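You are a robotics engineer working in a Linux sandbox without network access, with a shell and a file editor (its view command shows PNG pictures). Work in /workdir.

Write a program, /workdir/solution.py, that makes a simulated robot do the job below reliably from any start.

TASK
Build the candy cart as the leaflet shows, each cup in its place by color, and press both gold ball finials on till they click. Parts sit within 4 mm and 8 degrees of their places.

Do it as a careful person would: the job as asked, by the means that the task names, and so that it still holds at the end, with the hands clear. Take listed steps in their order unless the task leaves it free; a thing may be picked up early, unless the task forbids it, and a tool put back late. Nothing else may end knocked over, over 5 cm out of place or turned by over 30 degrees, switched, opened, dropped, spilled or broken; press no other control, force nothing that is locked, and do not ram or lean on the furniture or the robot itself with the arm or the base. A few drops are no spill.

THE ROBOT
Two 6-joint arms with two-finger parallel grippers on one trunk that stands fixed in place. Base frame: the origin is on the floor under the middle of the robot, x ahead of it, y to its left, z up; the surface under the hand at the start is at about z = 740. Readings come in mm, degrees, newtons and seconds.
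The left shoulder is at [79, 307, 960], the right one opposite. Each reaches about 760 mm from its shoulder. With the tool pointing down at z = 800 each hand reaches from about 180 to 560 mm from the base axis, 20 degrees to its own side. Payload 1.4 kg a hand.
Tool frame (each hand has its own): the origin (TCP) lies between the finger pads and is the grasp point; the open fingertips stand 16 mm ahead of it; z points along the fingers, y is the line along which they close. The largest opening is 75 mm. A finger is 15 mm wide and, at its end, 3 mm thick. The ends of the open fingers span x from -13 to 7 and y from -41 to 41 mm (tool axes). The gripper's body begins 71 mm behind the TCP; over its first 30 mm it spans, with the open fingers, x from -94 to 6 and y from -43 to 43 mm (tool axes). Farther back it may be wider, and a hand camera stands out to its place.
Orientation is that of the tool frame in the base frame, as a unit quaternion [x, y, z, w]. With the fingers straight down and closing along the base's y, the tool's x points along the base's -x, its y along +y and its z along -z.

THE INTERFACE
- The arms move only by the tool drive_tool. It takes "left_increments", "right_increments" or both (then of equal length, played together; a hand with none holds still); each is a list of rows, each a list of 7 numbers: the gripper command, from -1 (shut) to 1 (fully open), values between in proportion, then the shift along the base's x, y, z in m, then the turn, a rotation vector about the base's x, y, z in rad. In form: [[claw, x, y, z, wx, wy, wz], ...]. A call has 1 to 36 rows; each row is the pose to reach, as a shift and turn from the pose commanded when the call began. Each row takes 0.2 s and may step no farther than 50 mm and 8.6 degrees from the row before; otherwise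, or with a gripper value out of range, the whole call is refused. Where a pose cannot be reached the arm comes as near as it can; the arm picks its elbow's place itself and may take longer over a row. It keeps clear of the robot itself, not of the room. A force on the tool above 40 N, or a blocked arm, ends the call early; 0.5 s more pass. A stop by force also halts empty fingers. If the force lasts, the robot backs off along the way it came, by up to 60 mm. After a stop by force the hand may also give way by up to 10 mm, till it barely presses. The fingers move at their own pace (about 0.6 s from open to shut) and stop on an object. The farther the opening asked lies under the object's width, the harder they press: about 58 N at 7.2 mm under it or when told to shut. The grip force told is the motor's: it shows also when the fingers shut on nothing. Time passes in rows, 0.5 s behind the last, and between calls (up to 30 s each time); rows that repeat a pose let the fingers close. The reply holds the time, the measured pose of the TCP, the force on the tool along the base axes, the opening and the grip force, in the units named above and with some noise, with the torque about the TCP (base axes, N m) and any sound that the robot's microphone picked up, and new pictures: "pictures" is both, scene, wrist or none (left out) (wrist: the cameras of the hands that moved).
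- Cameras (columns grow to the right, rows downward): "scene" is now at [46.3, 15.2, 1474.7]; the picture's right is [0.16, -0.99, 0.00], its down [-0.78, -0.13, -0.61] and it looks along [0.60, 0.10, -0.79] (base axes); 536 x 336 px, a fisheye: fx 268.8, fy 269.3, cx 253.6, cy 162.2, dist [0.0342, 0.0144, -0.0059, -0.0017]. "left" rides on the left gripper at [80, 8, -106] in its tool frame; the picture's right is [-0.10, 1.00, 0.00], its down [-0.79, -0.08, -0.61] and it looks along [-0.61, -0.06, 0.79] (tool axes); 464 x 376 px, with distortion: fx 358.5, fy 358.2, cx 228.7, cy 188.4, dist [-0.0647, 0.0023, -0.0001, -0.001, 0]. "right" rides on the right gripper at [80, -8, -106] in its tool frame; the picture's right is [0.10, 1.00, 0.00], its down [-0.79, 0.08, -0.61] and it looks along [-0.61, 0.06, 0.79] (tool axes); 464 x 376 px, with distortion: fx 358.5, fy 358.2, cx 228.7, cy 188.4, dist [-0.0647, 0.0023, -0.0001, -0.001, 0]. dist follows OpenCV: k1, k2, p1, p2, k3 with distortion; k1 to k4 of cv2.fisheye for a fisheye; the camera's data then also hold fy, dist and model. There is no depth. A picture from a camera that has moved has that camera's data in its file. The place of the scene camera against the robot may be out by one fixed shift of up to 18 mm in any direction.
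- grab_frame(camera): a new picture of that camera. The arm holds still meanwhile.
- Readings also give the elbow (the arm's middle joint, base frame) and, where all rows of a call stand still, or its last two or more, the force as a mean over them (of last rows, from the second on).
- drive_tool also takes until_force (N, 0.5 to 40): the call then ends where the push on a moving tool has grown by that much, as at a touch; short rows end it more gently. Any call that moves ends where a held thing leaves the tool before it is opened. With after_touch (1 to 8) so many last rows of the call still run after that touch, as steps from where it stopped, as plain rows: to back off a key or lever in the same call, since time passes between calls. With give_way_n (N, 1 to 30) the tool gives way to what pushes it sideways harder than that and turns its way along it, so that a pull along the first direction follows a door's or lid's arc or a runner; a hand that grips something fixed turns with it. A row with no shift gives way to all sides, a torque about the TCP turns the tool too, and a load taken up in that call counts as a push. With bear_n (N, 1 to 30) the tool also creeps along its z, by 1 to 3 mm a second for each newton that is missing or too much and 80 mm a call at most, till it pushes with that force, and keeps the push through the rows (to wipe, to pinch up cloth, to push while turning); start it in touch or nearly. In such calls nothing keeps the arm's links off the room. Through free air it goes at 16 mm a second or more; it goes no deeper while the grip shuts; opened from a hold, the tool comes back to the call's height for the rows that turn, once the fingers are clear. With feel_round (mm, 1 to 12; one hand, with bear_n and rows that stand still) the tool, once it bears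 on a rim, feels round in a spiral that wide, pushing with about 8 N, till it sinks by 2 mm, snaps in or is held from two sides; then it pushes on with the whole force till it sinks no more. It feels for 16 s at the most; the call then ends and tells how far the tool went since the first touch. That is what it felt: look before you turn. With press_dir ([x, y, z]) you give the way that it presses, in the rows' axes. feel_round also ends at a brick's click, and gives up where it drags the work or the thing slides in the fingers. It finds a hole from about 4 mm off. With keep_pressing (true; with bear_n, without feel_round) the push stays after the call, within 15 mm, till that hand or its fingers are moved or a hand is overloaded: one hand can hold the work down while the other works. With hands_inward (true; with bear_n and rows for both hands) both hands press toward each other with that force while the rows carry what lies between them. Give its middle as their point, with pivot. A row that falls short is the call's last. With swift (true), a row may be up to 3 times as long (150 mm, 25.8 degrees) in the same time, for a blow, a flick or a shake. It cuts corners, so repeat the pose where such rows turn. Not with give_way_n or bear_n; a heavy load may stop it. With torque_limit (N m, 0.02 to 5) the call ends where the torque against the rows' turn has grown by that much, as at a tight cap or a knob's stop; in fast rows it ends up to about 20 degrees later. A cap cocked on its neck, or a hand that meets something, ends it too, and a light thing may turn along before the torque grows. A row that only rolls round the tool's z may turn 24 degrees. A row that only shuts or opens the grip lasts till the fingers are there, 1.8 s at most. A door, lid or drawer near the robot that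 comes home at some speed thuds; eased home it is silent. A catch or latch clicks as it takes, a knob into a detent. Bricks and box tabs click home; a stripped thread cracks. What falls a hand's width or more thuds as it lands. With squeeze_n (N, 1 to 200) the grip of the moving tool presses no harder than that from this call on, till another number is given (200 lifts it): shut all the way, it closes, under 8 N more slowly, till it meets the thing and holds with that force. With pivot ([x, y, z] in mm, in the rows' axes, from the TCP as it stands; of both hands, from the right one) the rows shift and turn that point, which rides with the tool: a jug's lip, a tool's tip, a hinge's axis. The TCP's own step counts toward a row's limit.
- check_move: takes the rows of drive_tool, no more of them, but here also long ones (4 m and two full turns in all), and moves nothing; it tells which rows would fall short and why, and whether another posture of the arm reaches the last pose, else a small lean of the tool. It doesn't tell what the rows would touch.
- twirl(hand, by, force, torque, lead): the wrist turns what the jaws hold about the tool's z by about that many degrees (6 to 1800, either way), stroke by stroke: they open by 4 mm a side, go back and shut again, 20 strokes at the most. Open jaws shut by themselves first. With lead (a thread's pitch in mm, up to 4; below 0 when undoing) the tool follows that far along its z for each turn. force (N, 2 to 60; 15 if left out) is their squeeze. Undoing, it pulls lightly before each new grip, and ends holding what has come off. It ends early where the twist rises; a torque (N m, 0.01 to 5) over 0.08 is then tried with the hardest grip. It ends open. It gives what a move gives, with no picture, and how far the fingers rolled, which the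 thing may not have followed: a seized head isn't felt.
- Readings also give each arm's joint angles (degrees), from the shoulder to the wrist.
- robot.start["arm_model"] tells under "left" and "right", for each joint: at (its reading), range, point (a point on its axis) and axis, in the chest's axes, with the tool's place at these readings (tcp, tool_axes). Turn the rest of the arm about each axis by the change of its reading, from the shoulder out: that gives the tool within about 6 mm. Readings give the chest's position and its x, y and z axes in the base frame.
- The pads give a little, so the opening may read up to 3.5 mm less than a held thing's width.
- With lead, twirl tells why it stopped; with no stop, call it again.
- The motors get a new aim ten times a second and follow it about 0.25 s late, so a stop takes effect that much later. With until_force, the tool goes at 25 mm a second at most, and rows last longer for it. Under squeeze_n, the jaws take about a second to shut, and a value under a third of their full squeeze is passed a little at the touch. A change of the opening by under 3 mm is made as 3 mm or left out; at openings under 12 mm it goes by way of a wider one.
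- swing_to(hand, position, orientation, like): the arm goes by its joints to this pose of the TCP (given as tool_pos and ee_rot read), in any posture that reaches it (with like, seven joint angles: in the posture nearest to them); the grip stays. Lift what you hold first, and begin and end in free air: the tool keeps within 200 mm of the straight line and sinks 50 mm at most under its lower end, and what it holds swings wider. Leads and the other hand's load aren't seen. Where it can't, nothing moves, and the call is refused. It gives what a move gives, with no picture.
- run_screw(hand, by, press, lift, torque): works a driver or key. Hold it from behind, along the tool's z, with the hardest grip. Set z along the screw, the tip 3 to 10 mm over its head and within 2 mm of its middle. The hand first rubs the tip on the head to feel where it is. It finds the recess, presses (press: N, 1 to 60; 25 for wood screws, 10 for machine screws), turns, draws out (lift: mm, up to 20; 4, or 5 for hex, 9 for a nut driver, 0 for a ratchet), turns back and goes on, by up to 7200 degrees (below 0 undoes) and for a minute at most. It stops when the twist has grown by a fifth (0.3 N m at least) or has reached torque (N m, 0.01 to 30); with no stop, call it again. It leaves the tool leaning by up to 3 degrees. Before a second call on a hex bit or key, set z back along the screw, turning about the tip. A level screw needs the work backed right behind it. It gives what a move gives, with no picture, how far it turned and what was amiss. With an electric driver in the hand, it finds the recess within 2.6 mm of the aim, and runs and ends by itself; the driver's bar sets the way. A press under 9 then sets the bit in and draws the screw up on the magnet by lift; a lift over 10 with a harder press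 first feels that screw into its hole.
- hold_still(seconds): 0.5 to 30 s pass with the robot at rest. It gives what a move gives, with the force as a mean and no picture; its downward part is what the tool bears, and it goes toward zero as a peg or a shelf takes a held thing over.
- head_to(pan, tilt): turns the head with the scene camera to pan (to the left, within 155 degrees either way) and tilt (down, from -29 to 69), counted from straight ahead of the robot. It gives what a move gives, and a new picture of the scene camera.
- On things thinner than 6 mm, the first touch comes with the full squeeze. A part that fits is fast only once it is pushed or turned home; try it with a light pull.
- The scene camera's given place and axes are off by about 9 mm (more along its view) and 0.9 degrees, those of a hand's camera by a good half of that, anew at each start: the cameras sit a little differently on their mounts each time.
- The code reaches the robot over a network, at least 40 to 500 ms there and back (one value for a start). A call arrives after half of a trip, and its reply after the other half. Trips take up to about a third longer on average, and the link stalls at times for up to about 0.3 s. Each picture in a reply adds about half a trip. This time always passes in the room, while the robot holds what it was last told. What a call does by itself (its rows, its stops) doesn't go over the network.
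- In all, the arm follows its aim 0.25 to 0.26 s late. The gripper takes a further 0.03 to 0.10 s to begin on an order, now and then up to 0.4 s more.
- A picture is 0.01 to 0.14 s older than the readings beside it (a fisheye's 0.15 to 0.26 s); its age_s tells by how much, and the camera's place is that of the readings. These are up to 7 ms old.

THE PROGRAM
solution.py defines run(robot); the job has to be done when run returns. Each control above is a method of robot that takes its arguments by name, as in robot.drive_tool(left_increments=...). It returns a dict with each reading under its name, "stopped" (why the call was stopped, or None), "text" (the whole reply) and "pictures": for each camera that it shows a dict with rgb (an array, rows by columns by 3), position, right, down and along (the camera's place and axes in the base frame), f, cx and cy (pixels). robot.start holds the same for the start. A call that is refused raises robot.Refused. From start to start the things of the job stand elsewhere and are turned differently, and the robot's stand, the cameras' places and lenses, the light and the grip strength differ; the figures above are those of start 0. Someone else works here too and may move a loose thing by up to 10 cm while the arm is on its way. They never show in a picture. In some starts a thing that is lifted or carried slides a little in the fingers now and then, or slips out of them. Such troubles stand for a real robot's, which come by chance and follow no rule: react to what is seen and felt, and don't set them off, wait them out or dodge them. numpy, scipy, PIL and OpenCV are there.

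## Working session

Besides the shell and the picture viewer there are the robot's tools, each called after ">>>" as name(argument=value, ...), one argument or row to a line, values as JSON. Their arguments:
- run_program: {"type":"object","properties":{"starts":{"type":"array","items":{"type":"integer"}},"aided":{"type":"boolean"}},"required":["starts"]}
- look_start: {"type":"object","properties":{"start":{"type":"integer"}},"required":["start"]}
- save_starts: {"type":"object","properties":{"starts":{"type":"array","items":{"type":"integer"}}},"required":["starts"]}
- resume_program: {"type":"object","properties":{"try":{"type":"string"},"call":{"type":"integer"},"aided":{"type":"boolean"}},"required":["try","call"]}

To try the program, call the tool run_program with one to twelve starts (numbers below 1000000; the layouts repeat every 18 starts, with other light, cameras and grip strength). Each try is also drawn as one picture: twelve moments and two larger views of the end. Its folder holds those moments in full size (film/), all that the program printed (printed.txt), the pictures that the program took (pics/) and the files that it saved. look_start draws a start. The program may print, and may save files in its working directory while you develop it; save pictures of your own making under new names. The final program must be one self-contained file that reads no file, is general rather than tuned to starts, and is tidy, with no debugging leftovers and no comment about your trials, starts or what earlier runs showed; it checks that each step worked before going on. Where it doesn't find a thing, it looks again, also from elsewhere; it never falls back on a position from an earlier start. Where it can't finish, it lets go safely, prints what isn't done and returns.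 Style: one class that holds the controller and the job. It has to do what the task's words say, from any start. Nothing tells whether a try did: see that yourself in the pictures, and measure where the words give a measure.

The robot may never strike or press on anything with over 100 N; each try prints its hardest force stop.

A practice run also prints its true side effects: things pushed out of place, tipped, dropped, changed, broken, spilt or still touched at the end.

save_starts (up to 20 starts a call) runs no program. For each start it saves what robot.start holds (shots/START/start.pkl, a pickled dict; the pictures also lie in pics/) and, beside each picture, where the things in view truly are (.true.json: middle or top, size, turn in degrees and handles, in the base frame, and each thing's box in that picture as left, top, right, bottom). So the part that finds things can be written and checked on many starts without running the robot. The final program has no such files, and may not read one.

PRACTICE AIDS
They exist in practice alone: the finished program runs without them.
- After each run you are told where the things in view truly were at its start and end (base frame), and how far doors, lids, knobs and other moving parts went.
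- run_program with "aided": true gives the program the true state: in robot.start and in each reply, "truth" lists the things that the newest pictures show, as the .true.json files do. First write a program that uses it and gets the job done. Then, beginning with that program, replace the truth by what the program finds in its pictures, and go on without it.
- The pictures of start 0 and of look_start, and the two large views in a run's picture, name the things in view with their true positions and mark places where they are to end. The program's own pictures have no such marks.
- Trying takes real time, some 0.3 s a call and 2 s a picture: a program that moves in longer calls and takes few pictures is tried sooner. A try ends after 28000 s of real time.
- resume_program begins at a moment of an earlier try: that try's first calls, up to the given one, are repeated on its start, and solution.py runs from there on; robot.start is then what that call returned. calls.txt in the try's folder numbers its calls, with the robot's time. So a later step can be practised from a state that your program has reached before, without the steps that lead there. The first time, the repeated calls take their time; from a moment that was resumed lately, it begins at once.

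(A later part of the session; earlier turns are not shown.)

```bash
cd /workdir; cat src/q6_job.py
```

```text
    # ------------------------------------------------------------ the steps

    def sits(self, name, place):
        out, aside, turned = self.offset(name, place)
        return self.nodes[name].parent == place.base and abs(out) < 3 and aside < 4.5 and turned < 7

    def note_seats(self):
        """Notes the parts that have come to sit in a seat."""
        for part, seats in LEAFLET.items():
            for name, (k, place) in itertools.product(NAMES[part], enumerate(seats)):
                if name not in self.seats and name not in self.lost and self.sits(name, place) and (part != "ball" or name in self.clicked):
                    self.seats[name] = k
                    self.sway([name], 0.3)

    def check_seats(self):
        """Drops the parts from the notes that have left their seats."""
        self.seats = {name: k for name, k in self.seats.items() if self.sits(name, LEAFLET[name.split()[0]][k])}

    def steps_left(self):
        """The steps of the leaflet that aren't done, each as its kind of part, the parts left, and their seats."""
        return [(part, names, [place for k, place in enumerate(seats) if k not in map(self.seats.get, NAMES[part])])
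                for part, seats in LEAFLET.items() if (names := [name for name in NAMES[part] if name not in self.seats])]

    def pick_up(self, name, place):
        """Takes a part so that it can go to its seat, and returns the way. None: it was only set down in a better place.
        A ball is too small to be handed over safely, so all its grips are tried without that first."""
        shape = KINDS[name.split()[0]]
        for variant in (shape, shape.awkward) if name in NAMES["ball"] else (shape,):
            self.nodes[name].kind = variant
            way = self.way_to(name, place, self.layout())
            if np.isfinite(way.cost):
                self.take(way)
                return way
            if self.move_nearer(name, place):
                return None
        return self.juggle(name, place)

    def fit_part(self, name, place):
        way = self.pick_up(name, place)
        if way:
            self.put(way, place)
            self.expect(name in self.lost or self.sits(name, place), f"the {name} doesn't sit right")

    def free_spots(self, name, frame):
        """Places on free parts of the table for a thing that is tipped like this frame."""
        shape = self.nodes[name].kind
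        spots = self.random.uniform((220, -360, 0), (600, 360, 0), (1500, 3))
        rims = spots[:, None] + at_height(np.vstack([ring(part * (shape.radius + 15), count=12) for part in (0, 0.5, 1)]), TABLE + 10)
        room = np.minimum(clearance(rims, 0, self.blocks(self.layout(), name)[1:]), inland(self.table, rims) - 20)
        centred = pose(-carry(frame, shape.middle) * [1, 1, 0] + (TABLE - carry(frame, shape.mesh.points)[:, 2].min()) * Z) @ frame
        return [seat(pose(spot) @ turn(Z, self.random.uniform(0, 360)) @ centred, 0, base=None) for spot in spots[room > 12]]

    def move_nearer(self, name, place):
        """Sets a part down where an arm can take it to its seat, or a pin at least to a hole. Tells whether that was possible."""
        layout, plans, pin = self.layout(), [], name in NAMES["pin"]
        if all(np.isinf(costs).all() for costs in self.takes(name, layout)[0].values()):
            return False
        lies = self.nodes[name].parent is None and not (pin and layout[name][2, 2] > 0.9)
        tippings = [turn(X, angle) for angle in (0, 75, 105)] if name in NAMES["ball"] else [layout[name]] * lies
        for spot in PIN_HOLES * pin + [spot for frame in tippings for spot in self.free_spots(name, frame)[:200 // len(tippings)]]:
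            if sum(cost < DETOUR for cost, _, _ in plans) < 5:
                onward = self.way_to(name, place, {**layout, name: layout.get(spot.base, SAME) @ spot.frame}).cost
                way = self.way_to(name, spot, layout) if np.isfinite(onward) else SimpleNamespace(cost=np.inf)
                plans.append((way.cost + onward, way, spot))
        cost, way, spot = min(plans, key=lambda plan: plan[0], default=(np.inf, None, None))
        if np.isinf(cost):
            return pin and lies and place.base == "deck" and self.move_nearer(name, PIN_HOLES[0])
        self.take(way)
        self.put(way, spot)
        return True

    def rake(self, name):
        """If a thing lies on the table, pushes it with the fingertips to where a hand can take it. Tells whether it did."""
        shape, layout, plans = self.nodes[name].kind, self.layout(), []
        frame, blocks = layout[name], self.blocks(layout, name)
        hull = carry(frame, shape.hull)
        for hand, yaw, far in itertools.product(HANDS, range(0, 360, 20), (45, 90)) if hull[:, 2].min() < TABLE + 4 else ():
            axes = shift(*carry(frame, shape.middle)[:2], TABLE) @ turn(Z, yaw)
            x, y, _ = carry(inv(axes), hull).T
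            push, behind = far * axes[:3, 0], x[np.abs(y) < 20].min() - 18
            stroke = [shift(behind + part * (far + 15), 0, z) for part, z in ((0, 30), (0, 0), (0.5, 0), (1, 0), (0.9, 30))]
            strokes = axes @ np.array(stroke) @ RAKES[:, None]
            postures, room = self.postures(hand, shift(z=6) @ strokes)
            points, radii = self.outline(hand, postures, 12)
            free = np.minimum(room, clearance(points, radii, blocks)).reshape(-1, 5).min(1)
            free = np.minimum(free, clearance(points[1::5], radii, self.blocks({name: frame})))
            swept = clearance(hull + np.linspace(0.2, 1, 5)[:, None, None] * push, 0, blocks[1:]).min()
            if free.max() > 1 and swept > 0 and inland(self.table, hull + push) > 10:
                then = min(costs.min() for costs in self.takes(name, {**layout, name: pose(push) @ frame})[0].values())
                plans.append((penalty(free.max()) + penalty(swept + 2) + then + self.random.random(), hand, strokes[free.argmax()], push))
        cost, hand, stroke, push = min(plans, key=lambda plan: plan[0], default=(np.inf, None, None, None))
        if np.isinf(cost):
            return False
        self.make_room(hand)
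        self.set_fingers(hand, 12)
        self.go(hand, stroke[0])
        self.glide(hand, pose((self.spot(hand, name) - frame)[:3, 3]) @ stroke[1:], 4, 0)
        self.lost[name] = pose(push) @ frame
        return True

    def juggle(self, name, place):
        """Takes a part in any grip that it allows, and passes it from hand to hand till one can fit it. Returns that hand's way."""
        shape = self.nodes[name].kind = KINDS[name.split()[0]].awkward
        direct = {hand: self.leaves(hand, name, place).min(1) for hand in HANDS}
        onward = {hand: np.minimum(direct[hand], [2 * DETOUR + grip.cost for grip in shape.grips]) for hand in HANDS}
        costs, blocker = self.takes(name, self.layout())
        ways = [self.make_way(hand, name, costs[hand], number, blocker) for hand in HANDS for number in range(len(shape.grips))]
        ways.sort(key=lambda way: way.cost + min(direct[way.hand][way.number], DETOUR) + 2 * self.random.random())
        best, least = None, np.inf
        for way in ways[:10] if np.isfinite([cost.min() for cost in direct.values()]).any() and not blocker else ():
            cost = way.cost + direct[way.hand][way.number]
            if way.cost + DETOUR + 3 < min(cost, least):
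                cost = min(cost, way.cost + DETOUR + self.meeting(way, way.hold, onward[OTHER[way.hand]])[0].cost)
            if cost < least:
                best, least = way, cost
        if not best and not (all(np.isinf(way.cost) for way in ways) and self.rake(name)):
            self.lost[name], self.site = self.where(name), AWAY
        self.expect(best, f"no arm can fit the {name} from where it was")
        self.take(best)
        for _ in range(4):
            if self.suits(best, place):
                return best
            way, offer = self.meeting(best, self.where(best.hand, name), onward[OTHER[best.hand]])
            self.expect(np.isfinite(way.cost), f"the {name} can't be handed over")
            self.make_room(best.hand)
            self.go(best.hand, offer)
            self.look(best.hand, name)
            self.take(way)
            best = way
        self.expect(False, f"no grip suits the {name}")

    def move_deck(self):
        """Stands the deck, with what is fitted to it, where the arms can reach all parts and seats; as long as it can still be gripped."""
        family, cart = {name: self.where(name, "deck") for name in self.family("deck")}, copy.copy(KINDS["deck"])
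        cart.hull = np.vstack([carry(frame, self.nodes[name].kind.hull) for name, frame in family.items()])
        cart.blocks, self.nodes["deck"].kind = self.blocks(family)[1:], cart
        layout = {name: frame for name, frame in self.layout().items() if name == "deck" or name not in family}
        free = set(family) == {"deck", *self.seats} and np.isfinite(list(self.takes("deck", layout)[0].values())).any()
        site = self.choose_site(layout) if free else None
        if site is not None:
            way = self.best_way("deck", site, LIFT * Z, layout)
            self.expect(np.isfinite(way.cost), "no arm can move the deck")
            self.take(way)
            for name in self.seats:
                self.loosen(name, self.leeway(name) / 16)
            self.put(way, seat(site, 0, base=None))
            self.check_seats()
        self.site = self.where("deck") if site is None else site

    def set_down(self, way):
        """Puts the thing in a hand back, or else on a free part of the table."""
        way.cameras, spots = [way.hand], self.free_spots(way.name, self.where(way.name))[:40]
        spots.insert(0 if self.troubles < 4 else len(spots), way.origin)
        spots += self.free_spots(way.name, DOWN @ self.where(way.name, way.hand))[:40]
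        spot = next((spot for spot in spots if self.suits(way, spot)), None)
        self.expect(spot, f"there is no room to set the {way.name} down")
        self.put(way, spot)

    def tidy_up(self):
        """Sets down what the hands still hold, and searches for what is lost."""
        for hand, way in list(self.ways.items()):
            self.set_fingers(hand, 0, self.nodes[way.name].kind.squeeze)
            if not self.holds(way):
                self.lost[way.name] = self.where(way.name)
                self.leave(way, None)
                self.park(hand)
                self.lay(way.name, AWAY)
        for way in list(self.ways.values())[::-1]:
            self.set_down(way)
        for name in list(self.lost):
            self.search(name)

    def inspect(self):
        """Looks at the finished cart from its sides, and tells whether a part has to be fitted again."""
        verdicts = {name: [] for name in self.seats}
        for side, hand in enumerate(HANDS):
            self.make_room(hand)
            self.set_fingers(hand, 75)
            if self.view_from_side(hand, self.where("deck") @ shift(z=50), 1 - 2 * side):
                self.look(hand, "deck")
                for name in self.shown(self.latest):
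                    verdicts.get(name, []).append(name not in self.doubted)
        self.lost.update({name: self.where(name) for name, seen in verdicts.items() if seen and not any(seen)})
        self.tidy_up()
        self.check_seats()
        self.note_seats()
        return bool(self.steps_left())

    def step(self):
        """Does the next thing that is to be done, and tells whether there was one."""
        if "deck" not in self.nodes:
            self.survey()
        self.tidy_up()
        self.note_seats()
        for name in self.things():
            self.nodes[name].kind = KINDS[name.split()[0]]
        if not self.steps_left():
            return self.inspect()
        if gap(self.site, self.where("deck"))[0] > 25:
            self.move_deck()
        else:
            self.fit_part(*self.pairing(*self.steps_left()[0][1:], self.layout())[1][0])
        self.note_seats()
        return True

    def build(self):
        """Works till the cart stands or the troubles don't end; then frees the hands, and tells what is left."""
        most = 0
        while self.troubles < 10:
            try:
                if not self.step():
                    break
            except Exception as trouble:
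                print(trouble)
                for hand in HANDS:
                    self.mishaps[hand].append(self.where(hand))
            self.troubles = 0 if len(self.seats) > most else self.troubles + 1
            most = max(most, len(self.seats))
        for hand in sorted(HANDS, key=lambda hand: hand not in self.ways) * 2:
                if hand in self.ways:
                    self.set_down(self.ways[hand])
                self.park(hand)
        left = [name for names in NAMES.values() for name in names if name not in self.seats]
        print("Not fitted: " + ", ".join(left) if left else "The cart is built.")
```

```bash
cd /workdir; cat src/q5_hand.py; sed -n 1,30p src/q1_belief.py; sed -n 105,120p src/q4_plan.py; sed -n 180,200p src/q4_plan.py
```

```text
    # ------------------------------------------------------------ taking and leaving

    def expect(self, condition, trouble):
        if not condition:
            raise RuntimeError(trouble)

    def spot(self, hand, name):
        """Looks at a thing that the hand is about to take."""
        if self.look(hand, name) == [False]:
            self.lost[name] = self.where(name)
        self.expect(name not in self.lost, f"the {name} isn't where it was")
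        self.expect(not self.recheck(), f"something near the {name} has moved")
        return self.where(name)

    def take(self, way):
        """Grips a thing and lifts it free, or takes it over from the other hand."""
        hand, name, grip, node = way.hand, way.name, way.grip, self.nodes[way.name]
        giver = self.ways.get(node.parent)
        if way.blocker:
            self.take(self.best_way(way.blocker, self.where(way.blocker), LIFT * Z, self.layout(), [OTHER[hand]]))
        if not giver:
            self.make_room(hand)
        self.set_fingers(hand, grip.width + self.wide())
        self.go(hand, self.where(name) @ way.hold @ shift(z=-grip.depth - HOVER))
        self.loosen(name, self.flat_doubt(self.where(name), 0.5, 0.3))
        tool = self.spot(hand, name) @ way.hold
        self.glide(hand, tool @ shift(z=-grip.depth - 3), 6)
        self.nudge(hand, tool @ shift(z=-grip.depth - 3), (0, 0, 8), tool[:3, 2], 1.2)
        tool = self.spot(hand, name) @ way.hold
        self.glide(hand, tool, 4, 0)
        self.nudge(hand, tool, (0, 0, 8), tool[:3, 2], 0.7)
        if grip.sink:
            self.glide(hand, tool @ shift(z=grip.sink + 0.5), 2, 0)
        self.set_fingers(hand, 0, node.kind.squeeze)
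        if not self.holds(way):
            self.lost[name] = self.where(name)
            self.draw_back(way, self.wide())
        self.expect(name not in self.lost, f"the fingers missed the {name}")
        self.ways[hand], way.upright = way, self.where(name)[2, 2] > 0.97
        if giver:
            way.origin = giver.origin
            self.leave(giver, hand)
        else:
            lift = self.lift(name, self.layout())
            depth = min(LEAFLET[name.split()[0]][0].depth, 11) if node.parent else 0
            way.origin = seat(self.where(name, node.parent), depth, base=node.parent)
            self.hand_to(name, hand)
            self.loosen(name, spread(0.5, 0.8) + self.leeway(name) / 16)
            self.glide(hand, pose(lift) @ self.where(hand), 5)
        self.check_hold(way)
        self.centre(way)
        self.look(hand, name)

    def holds(self, way):
        return max(way.grip.width - 4, 0.7) < self.arms[way.hand].width < way.grip.width + 2

    def check_hold(self, way):
        self.expect(self.holds(way), f"the {way.name} slipped out of the fingers")

    def centre(self, way):
        """Takes in that the fingers hold a thing between them, and flat if it has flat faces."""
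        step = step_between(SAME, self.where(way.name, way.hand) @ way.hold)
        flat = self.nodes[way.name].kind.flat and not way.grip.sink
        frame = moved(SAME, step * [1, 0, 1, 1 - flat, 0, 1 - flat]) @ inv(way.hold)
        noise = spread((50, 0.15, 50), (0.3, way.swivels, 0.3) if flat else 30)
        self.correct(way.name, way.hand, frame, adjoint(way.hold) @ noise @ adjoint(way.hold).T)

    def aim(self, way, place, out=0.0, aside=SAME):
        """The tool frame that holds a thing so far out of its seat."""
        return self.where(place.base) @ pose(out * place.way) @ place.frame @ aside @ way.turned @ self.where(way.hand, way.name)

    def swing(self, way, place, start, size, phase):
        """Bears the thing lightly on what is before it, and swings it ever wider, so that it drops in as it passes the mouth."""
        goals, hand = [], way.hand
        for part in np.linspace(0, 1, 33):
            across, along, twist = size * min(0.3 + 1.5 * part, 1) * np.sin(np.pi * part * np.array([8, 5, 3]) + phase * np.arange(3))
            aside = shift(0.5 * along, across) @ turn(Z, 0.35 * twist)
            if len(self.nodes[way.name].kind.turns) > 2:
                angle, radius = (1260 * part, 1.2 * size * part) if phase % 2 else (270 * part, across)
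                aside = pose(carry(aligning(Z, place.way) @ turn(Z, angle + 57 * phase), radius * X))
            goals.append(self.aim(way, place, start - min(12 * part, 2.5), aside))
        push = -1.3 * self.where(place.base)[:3, :3] @ place.way
        self.glide(hand, goals, 10, 0, self.strain(hand, self.where(way.name, hand)[:3, 3], push))

    def advance(self, way, place, out):
        """Moves the thing straight on to so far out of its seat, and tells how far out its hindmost end has stayed."""
        self.glide(way.hand, self.aim(way, place, min(out, self.offset(way.name, place)[0] - 0.5)), 2.5, 0)
        if not place.way[2] or len(way.cameras) > 1:
            self.review(way, place, 3)
        slant = place.span * abs(place.way @ self.where(way.name, place.base)[:3, :3] @ place.length)
        return self.offset(way.name, place)[0] + slant * (place.span > 20)

    def nearest_turn(self, name, place):
        """Of the turns that leave a thing unchanged, the one that brings it nearest to its seat's frame."""
        turns = self.nodes[name].kind.turns
        return turns[np.einsum("kij,ij->k", (self.where(name, place.base) @ turns)[:, :3, :3], place.frame[:3, :3]).argmax()]

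    def offset(self, name, place):
        """How far a thing is out of its seat along its way in and across it, and by how many degrees it is turned."""
        frame = self.where(name, place.base) @ self.nearest_turn(name, place)
        miss, twist = frame[:3, 3] - place.frame[:3, 3], np.degrees(turn_vector(inv(place.frame) @ frame))
        return miss @ place.way, norm(np.cross(miss, place.way)), norm(twist * self.nodes[name].kind.shows)

    def anchor(self, name, place):
        """Takes in that a thing has gone into its seat, which leaves it little play."""
        noise = spread(0.5 + 1.5 * np.abs(place.way), 2 + 90 * (1 - self.nodes[name].kind.shows))
        if self.nodes[name].parent in HANDS:
            self.loosen(name, self.leeway(name) / 16)
        self.correct(name, place.base, place.frame @ inv(self.nearest_turn(name, place)), noise)

    def sway(self, names, kept):
        """Takes in that the parts with tabs, and the canopy, can move only within the play of their seats."""
        for name in names:
            part = name.split()[0]
            if part in SWAY:
                place = LEAFLET[part][self.seats[name]]
                self.relax(name, place.frame @ inv(self.nearest_turn(name, place)), SWAY[part], kept)

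    def review(self, way, place, slide):
        """Looks at the thing in the hand and at its base, after a touch that may have moved either."""
        self.check_hold(way)
        self.loosen("deck", self.flat_doubt(self.where("deck"), slide, slide / 2))
        self.loosen(way.name, spread(0.3, 0.5))
        self.sway(self.seats, 0.8)
        self.centre(way)
        for camera in way.cameras:
            self.look(camera, place.base, way.name)
        if way.name == "canopy" and place.base == "deck":
            a, b = sorted((carry(self.where(name, "deck"), (0, 0, 124)) for name in NAMES["upright"]), key=lambda dowel: dowel[0])
            place.frame = shift(*(a + b)[:2] / 2, place.frame[2, 3]) @ aligning(X, (b - a) * [1, 1, 0])
        return self.offset(way.name, place)

    def view_from_side(self, hand, frame, side=0, steep=False):
        """Takes the hand to where it looks at a frame across its x axis, if it can; from the robot's left if `side` is 1."""
        def cost(view):
            across = np.cos(np.radians(view[1] - heading(frame)))
            return view[0] + 2 * across ** 2 + (-3 if steep else 2) * view[2][2, 2] ** 2 + side * np.sin(np.radians(view[1]))

        for _, _, tool in sorted(self.viewpoints(hand, frame[:3, 3], (240, 280, 330, 380), (10, 20, 30, 45, 60)), key=cost)[:3]:
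            with contextlib.suppress(RuntimeError):
                self.go(hand, tool)
                return True
        return False

    def watch(self, way, place, side):
        """Brings the free hand to where it sees the seat from the side. The canopy is best seen together with the deck."""
        hand, high = OTHER[way.hand], way.name == "canopy"
        if not self.load(hand):
            self.set_fingers(hand, 75)
            mouth = self.where(place.base) @ pose(place.way * (-55 if high else place.depth + 5)) @ place.frame
            if self.view_from_side(hand, mouth, side, high and side >= 0):
                way.cameras = [way.hand, hand]

    def line_up(self, way, place):
        """Holds the thing just before the mouth of its seat."""
        hand, out = way.hand, self.where(place.base)[:3, :3] @ place.way
        self.glide(hand, self.aim(way, place, place.depth + 3), 4)
        for _ in range(2):
            far = self.review(way, place, 0.5)[1] > 2
            self.nudge(hand, self.aim(way, place, place.depth + 2.2), self.where(way.name, hand)[:3, 3], out, place.play, place.span)
            if not far:
                break

    def push_home(self, way, place):
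        """Pushes a thing into its seat, and jiggles it where it catches. Tells whether it is in far enough to be let go."""
        if any(self.advance(way, place, max(place.depth - deep, -2)) > place.depth - enough for deep, enough in ((4, 1.2), (9, 3))):
            return False
        if way.name in NAMES["ball"]:
            return self.review(way, place, 1.5)[1] < 3.5 and self.press(way, place)
        for size in (0, 0, 1.5, 1.5):
            out = self.offset(way.name, place)[0]
            if out > 1.2:
                if size:
                    self.swing(way, place, out, size, 0)
                self.advance(way, place, -2)
        out, aside, _ = self.review(way, place, 1.5)
        return out < max(2.2, 0.4 * place.depth * place.way[2]) and aside < 3.5

    def insert(self, way, place):
        """Brings the thing in the hand into its seat. If it doesn't go in at once, the other hand's camera helps."""
        hand, name, place = way.hand, way.name, copy.copy(place)
        self.go(hand, self.aim(way, place, place.depth + 10))
        self.loosen(name, self.leeway(name) / 16)
        self.review(way, place, 0.5)
        if self.recheck():
            self.go(hand, self.aim(way, place, place.depth + 10))
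        for attempt, size in enumerate(SWINGS):
            if attempt in (0 if name == "canopy" else 2, 6, 9):
                self.watch(way, place, {6: -2, 9: 2}.get(attempt, 0))
                self.review(way, place, 0.5)
            self.line_up(way, place)
            if size:
                self.swing(way, place, place.depth + 1.5, size, attempt)
            if self.push_home(way, place):
                return self.anchor(name, place)
            back, way.swivels = place.depth + 4 - self.offset(name, place)[0], 1.3 * way.swivels
            self.glide(hand, pose(back * self.where(place.base)[:3, :3] @ place.way) @ self.where(hand), 4, 0)
        self.expect(False, f"the {name} won't go in")

    def press(self, way, place):
        """Presses the thing in the hand straight down, harder and harder, till it clicks.
        A command far beyond the tool counts as a blocked arm if a call ends there, so the hardest pushes ease off within their call."""
        hand, arm, self.heard = way.hand, self.arms[way.hand], ""
        point, start, rest = self.where(way.name, hand)[:3, 3], self.where(hand), arm.posture + arm.sag
        for force in range(3, 40, 3):
            slopes = self.slopes(hand, point)
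            aim = rest - np.degrees(force * slopes[2] / STIFFNESS)
            rows = [*np.linspace(arm.aim, aim, 9)[1:], aim]
            if gap(*chain(arm.mounts, [aim, arm.posture])[:, 6])[0] > 85:
                rows += [aim, *np.linspace(aim, arm.aim, 7)[1:]]
            halted, now = self.send(hand, rows)["halted"], self.where(hand)
            if any(sound in self.heard for sound in ("snap", "click")):
                self.clicked.add(way.name)
            if halted or way.name in self.clicked or force > 5 and self.offset(way.name, place)[0] > 5.5:
                break
            miss = np.r_[(carry(start, point) - carry(now, point)) * [1, 1, 0], turn_vector(start @ inv(now))]
            rest = rest + 0.6 * np.degrees(np.linalg.solve(slopes, miss))
        self.send(hand, np.linspace(arm.aim, arm.posture + arm.sag, 6)[1:])
        return way.name in self.clicked

    def draw_back(self, way, play):
        self.set_fingers(way.hand, way.grip.width + play)
        self.glide(way.hand, self.where(way.hand) @ shift(z=-way.grip.depth - HOVER), 5, 0)

    def leave(self, way, base):
        """Lets go of a thing, and draws the hand back."""
        self.follow(way.hand, [self.arms[way.hand].posture], learn=0)
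        self.hand_to(way.name, base)
        del self.ways[way.hand]
        self.draw_back(way, LOOSE)
        self.loosen("deck", self.flat_doubt(self.where("deck"), 1, 0.5))
        self.loosen(way.name, wobble(self.nodes[way.name].kind, 1, self.nodes[way.name].kind.settles))

    def put(self, way, place):
        """Leaves the thing in the hand in a seat or on the table, and looks whether it stays there."""
        hand, name = way.hand, way.name
        self.make_room(hand)
        if place.base:
            self.insert(way, place)
        else:
            self.go(hand, self.aim(way, place, LIFT))
            self.check_hold(way)
            self.look(hand, name)
            self.glide(hand, self.aim(way, place, -1.5), 3, 0)
        self.leave(way, place.base)
        if not place.base:
            self.lay(name, place.frame @ way.turned, 3, 2)
        if not any([self.look(camera, *filter(None, (place.base, name)))[-1] for camera in way.cameras]):
            self.lost[name] = self.where(name)

    def make_room(self, hand):
        other = OTHER[hand]
        if gap(self.where(other), self.stance(other, *PARK))[0] > 30:
            self.park(other)

# ---------------------------------------------------------------- the job

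LINK_DOUBT = [spread(15, (0.3, 0.3, 0.7))] + [spread(0.3, (0.1, 0.1, offset)) for offset in (0.6, 0.8, 2, 2, 2.6)]
DROOP = (0, 0, -1.3, 1.5, 0, 0)
JOLT = spread(0.8, 0.15)
FLOOR = block(3000, 3000, TABLE - 100, TABLE - 1.5)
DETOUR, DEAD_END = 12.0, 60.0
LIFT, WIDE, LOOSE = 24.0, 14.0, 7.0
LARGE = ["leaflet", "rack", "deck", "canopy"]
SMALL = ["stand", "cradle", "teal", "orange", "purple", *NAMES["ball"], *NAMES["pin"]]
PARK = (-60, 230, 990, 0)
SURVEY = {"left": [(-5, 260, 935, -15, 0, 0), (10, 365, 965, 0, -8, 20), (42, 380, 960, 0, 10, -15),
                   (66, 290, 935, -12, 0, 10), (33, 230, 935, -18, -8, -10)],
          "right": [(-25, 225, 935, -18, 0, 10), (-15, 370, 965, 0, -8, 20), (18, 400, 950, 2, 0, -20),
                    (48, 380, 960, 0, 10, 10), (62, 260, 935, -15, 0, 10), (22, 200, 935, -20, 0, -20)]}
OFFERS = ((15, 260, 880, -20, -70, -130), (75, 480, 1040, 100, 70, 130))
RAKES = np.array([turn(Z, yaw) @ turn(Y, -tilt) @ DOWN @ shift(z=-15) for yaw, tilts in ((0, (15, 30, 45)), (180, (-15, 0, 15, 30))) for tilt in tilts])
STANDING, AWAY = shift(z=TABLE + 66), shift(z=5000)
LAG = np.array([0.26, 0.68, 0.55, 0.33, 0.42, 0.35])
SCATTER = np.array([0.07, 0.07, 0.1, 0.1, 0.05, 0.1])
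SWINGS = (0, 1.8, 1.8, 1.8, 2.5, 0, 1.8, 3, 1.8, 2.5, 1.8, 3.5)


class CartBuilder:
    """Builds the cart.

    Links, cameras and things are nodes of one tree, whose frames a Kalman filter keeps up to date
    from the pictures. So each look both finds things and calibrates the arm that took it.
    """

        giver, taker, shape = way.hand, OTHER[way.hand], self.nodes[way.name].kind
        back, stations = shift(z=-way.grip.depth - HOVER), grip_stations(shape, SAME, 0 * Z)
        gripper = [(tool @ pose(place), [0, 0, 0, 0, max(radius, 2.5)]) for tool in (hold, hold @ back)
                   for place, radius in zip(*gripper_balls(round(min(way.grip.width + LOOSE, 75))))]
        costs = 2 * crowding(shape, SAME, stations, gripper, self.wide()) + onward[:, None]
        pairs = np.unravel_index(np.argsort(costs + self.random.random(costs.shape), axis=None)[:50], costs.shape)
        offers = np.array([self.stance(giver, *stance) for stance in self.random.uniform(*OFFERS, (1200, 6))])
        postures, room = self.postures(giver, np.stack([offers, offers @ back], 1))
        scene, good = self.blocks(self.layout(), way.name), room.reshape(-1, 2).min(1) > 8
        offers, postures = offers[good], postures[::2][good]
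        good = np.minimum(clearance(*self.outline(giver, postures, 75), scene), clearance(carry_all(offers @ inv(hold), shape.hull), 0, scene)) > 25
        offers, postures = offers[good][:300], postures[good][:300]
        reaches, room = self.postures(taker, (offers @ inv(hold))[:, None, None] @ stations[pairs][:, :3:2])
        totals = costs[pairs] + 3 * penalty(room.reshape(len(offers), -1, 2).min(2) - 4) + offers[:, 2, 3:] / 100 - 9
        totals += 4 * (inland(self.table, offers[:, None, None, :3, 3]) < 30)
        for k, j in zip(*np.unravel_index(np.argsort(totals, axis=None)[:60], totals.shape)):
        costs = 3 * penalty(clearance(swept, 0, self.blocks(layout, "deck")[1:]) - 5)
        costs += 3 * penalty(inland(self.table, carry_all(sites, np.array([(x, y, 0) for x in (-90, 90) for y in (-45, 45)]))) - 20)
        columns = [(shift(*layout[name][:2, 3], TABLE) @ turn(Z, heading(layout[name])) @ shift(z=100), [a, b, 100, radius, 0])
                   for part, (a, b, radius) in ROOM.items() for name in NAMES[part] if name in layout]
        return costs + np.interp(clearance(wheeled, 0, columns), (0, 10, 30), (DEAD_END, 4, 0))

    def choose_site(self, layout):
        """The place for the deck from which the arms reach all seats best. None: where it stands."""
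        here = shift(*layout["deck"][:2, 3]) @ turn(Z, heading(layout["deck"]))
        sites = np.array([here] + [shift(x, y) @ turn(Z, yaw) for x in range(270, 560, 20) for y in range(-140, 200, 20) for yaw in range(0, 360, 15)])
        costs, cart = self.site_room(sites, layout), {}
        for part, names, seats in [("deck", ["deck"], [seat(SAME, LIFT)]), *self.steps_left()]:
            alive = np.flatnonzero(costs < costs.min() + 0.8 * DEAD_END)
            costs[np.setdiff1d(np.arange(len(sites)), alive)] = np.inf
            costs[alive] += self.site_costs(sites[alive], part, names, seats, cart, layout) * ((alive > 0) | (part != "deck"))
        tried = []
        while len(tried) < 16 and np.isfinite(costs.min()) and sum(cost < costs.min() + 8 for cost, _ in tried) < 2:
            site = sites[costs.argmin()]
            costs[(norm(sites[:, :3, 3] - site[:3, 3], axis=1) < 25) & (sites[:, :2, 0] @ site[:2, 0] > 0.9)] = np.inf
            site = None if np.allclose(site, here) else site @ STANDING
            tried.append((self.rehearse(site, layout), site))
```

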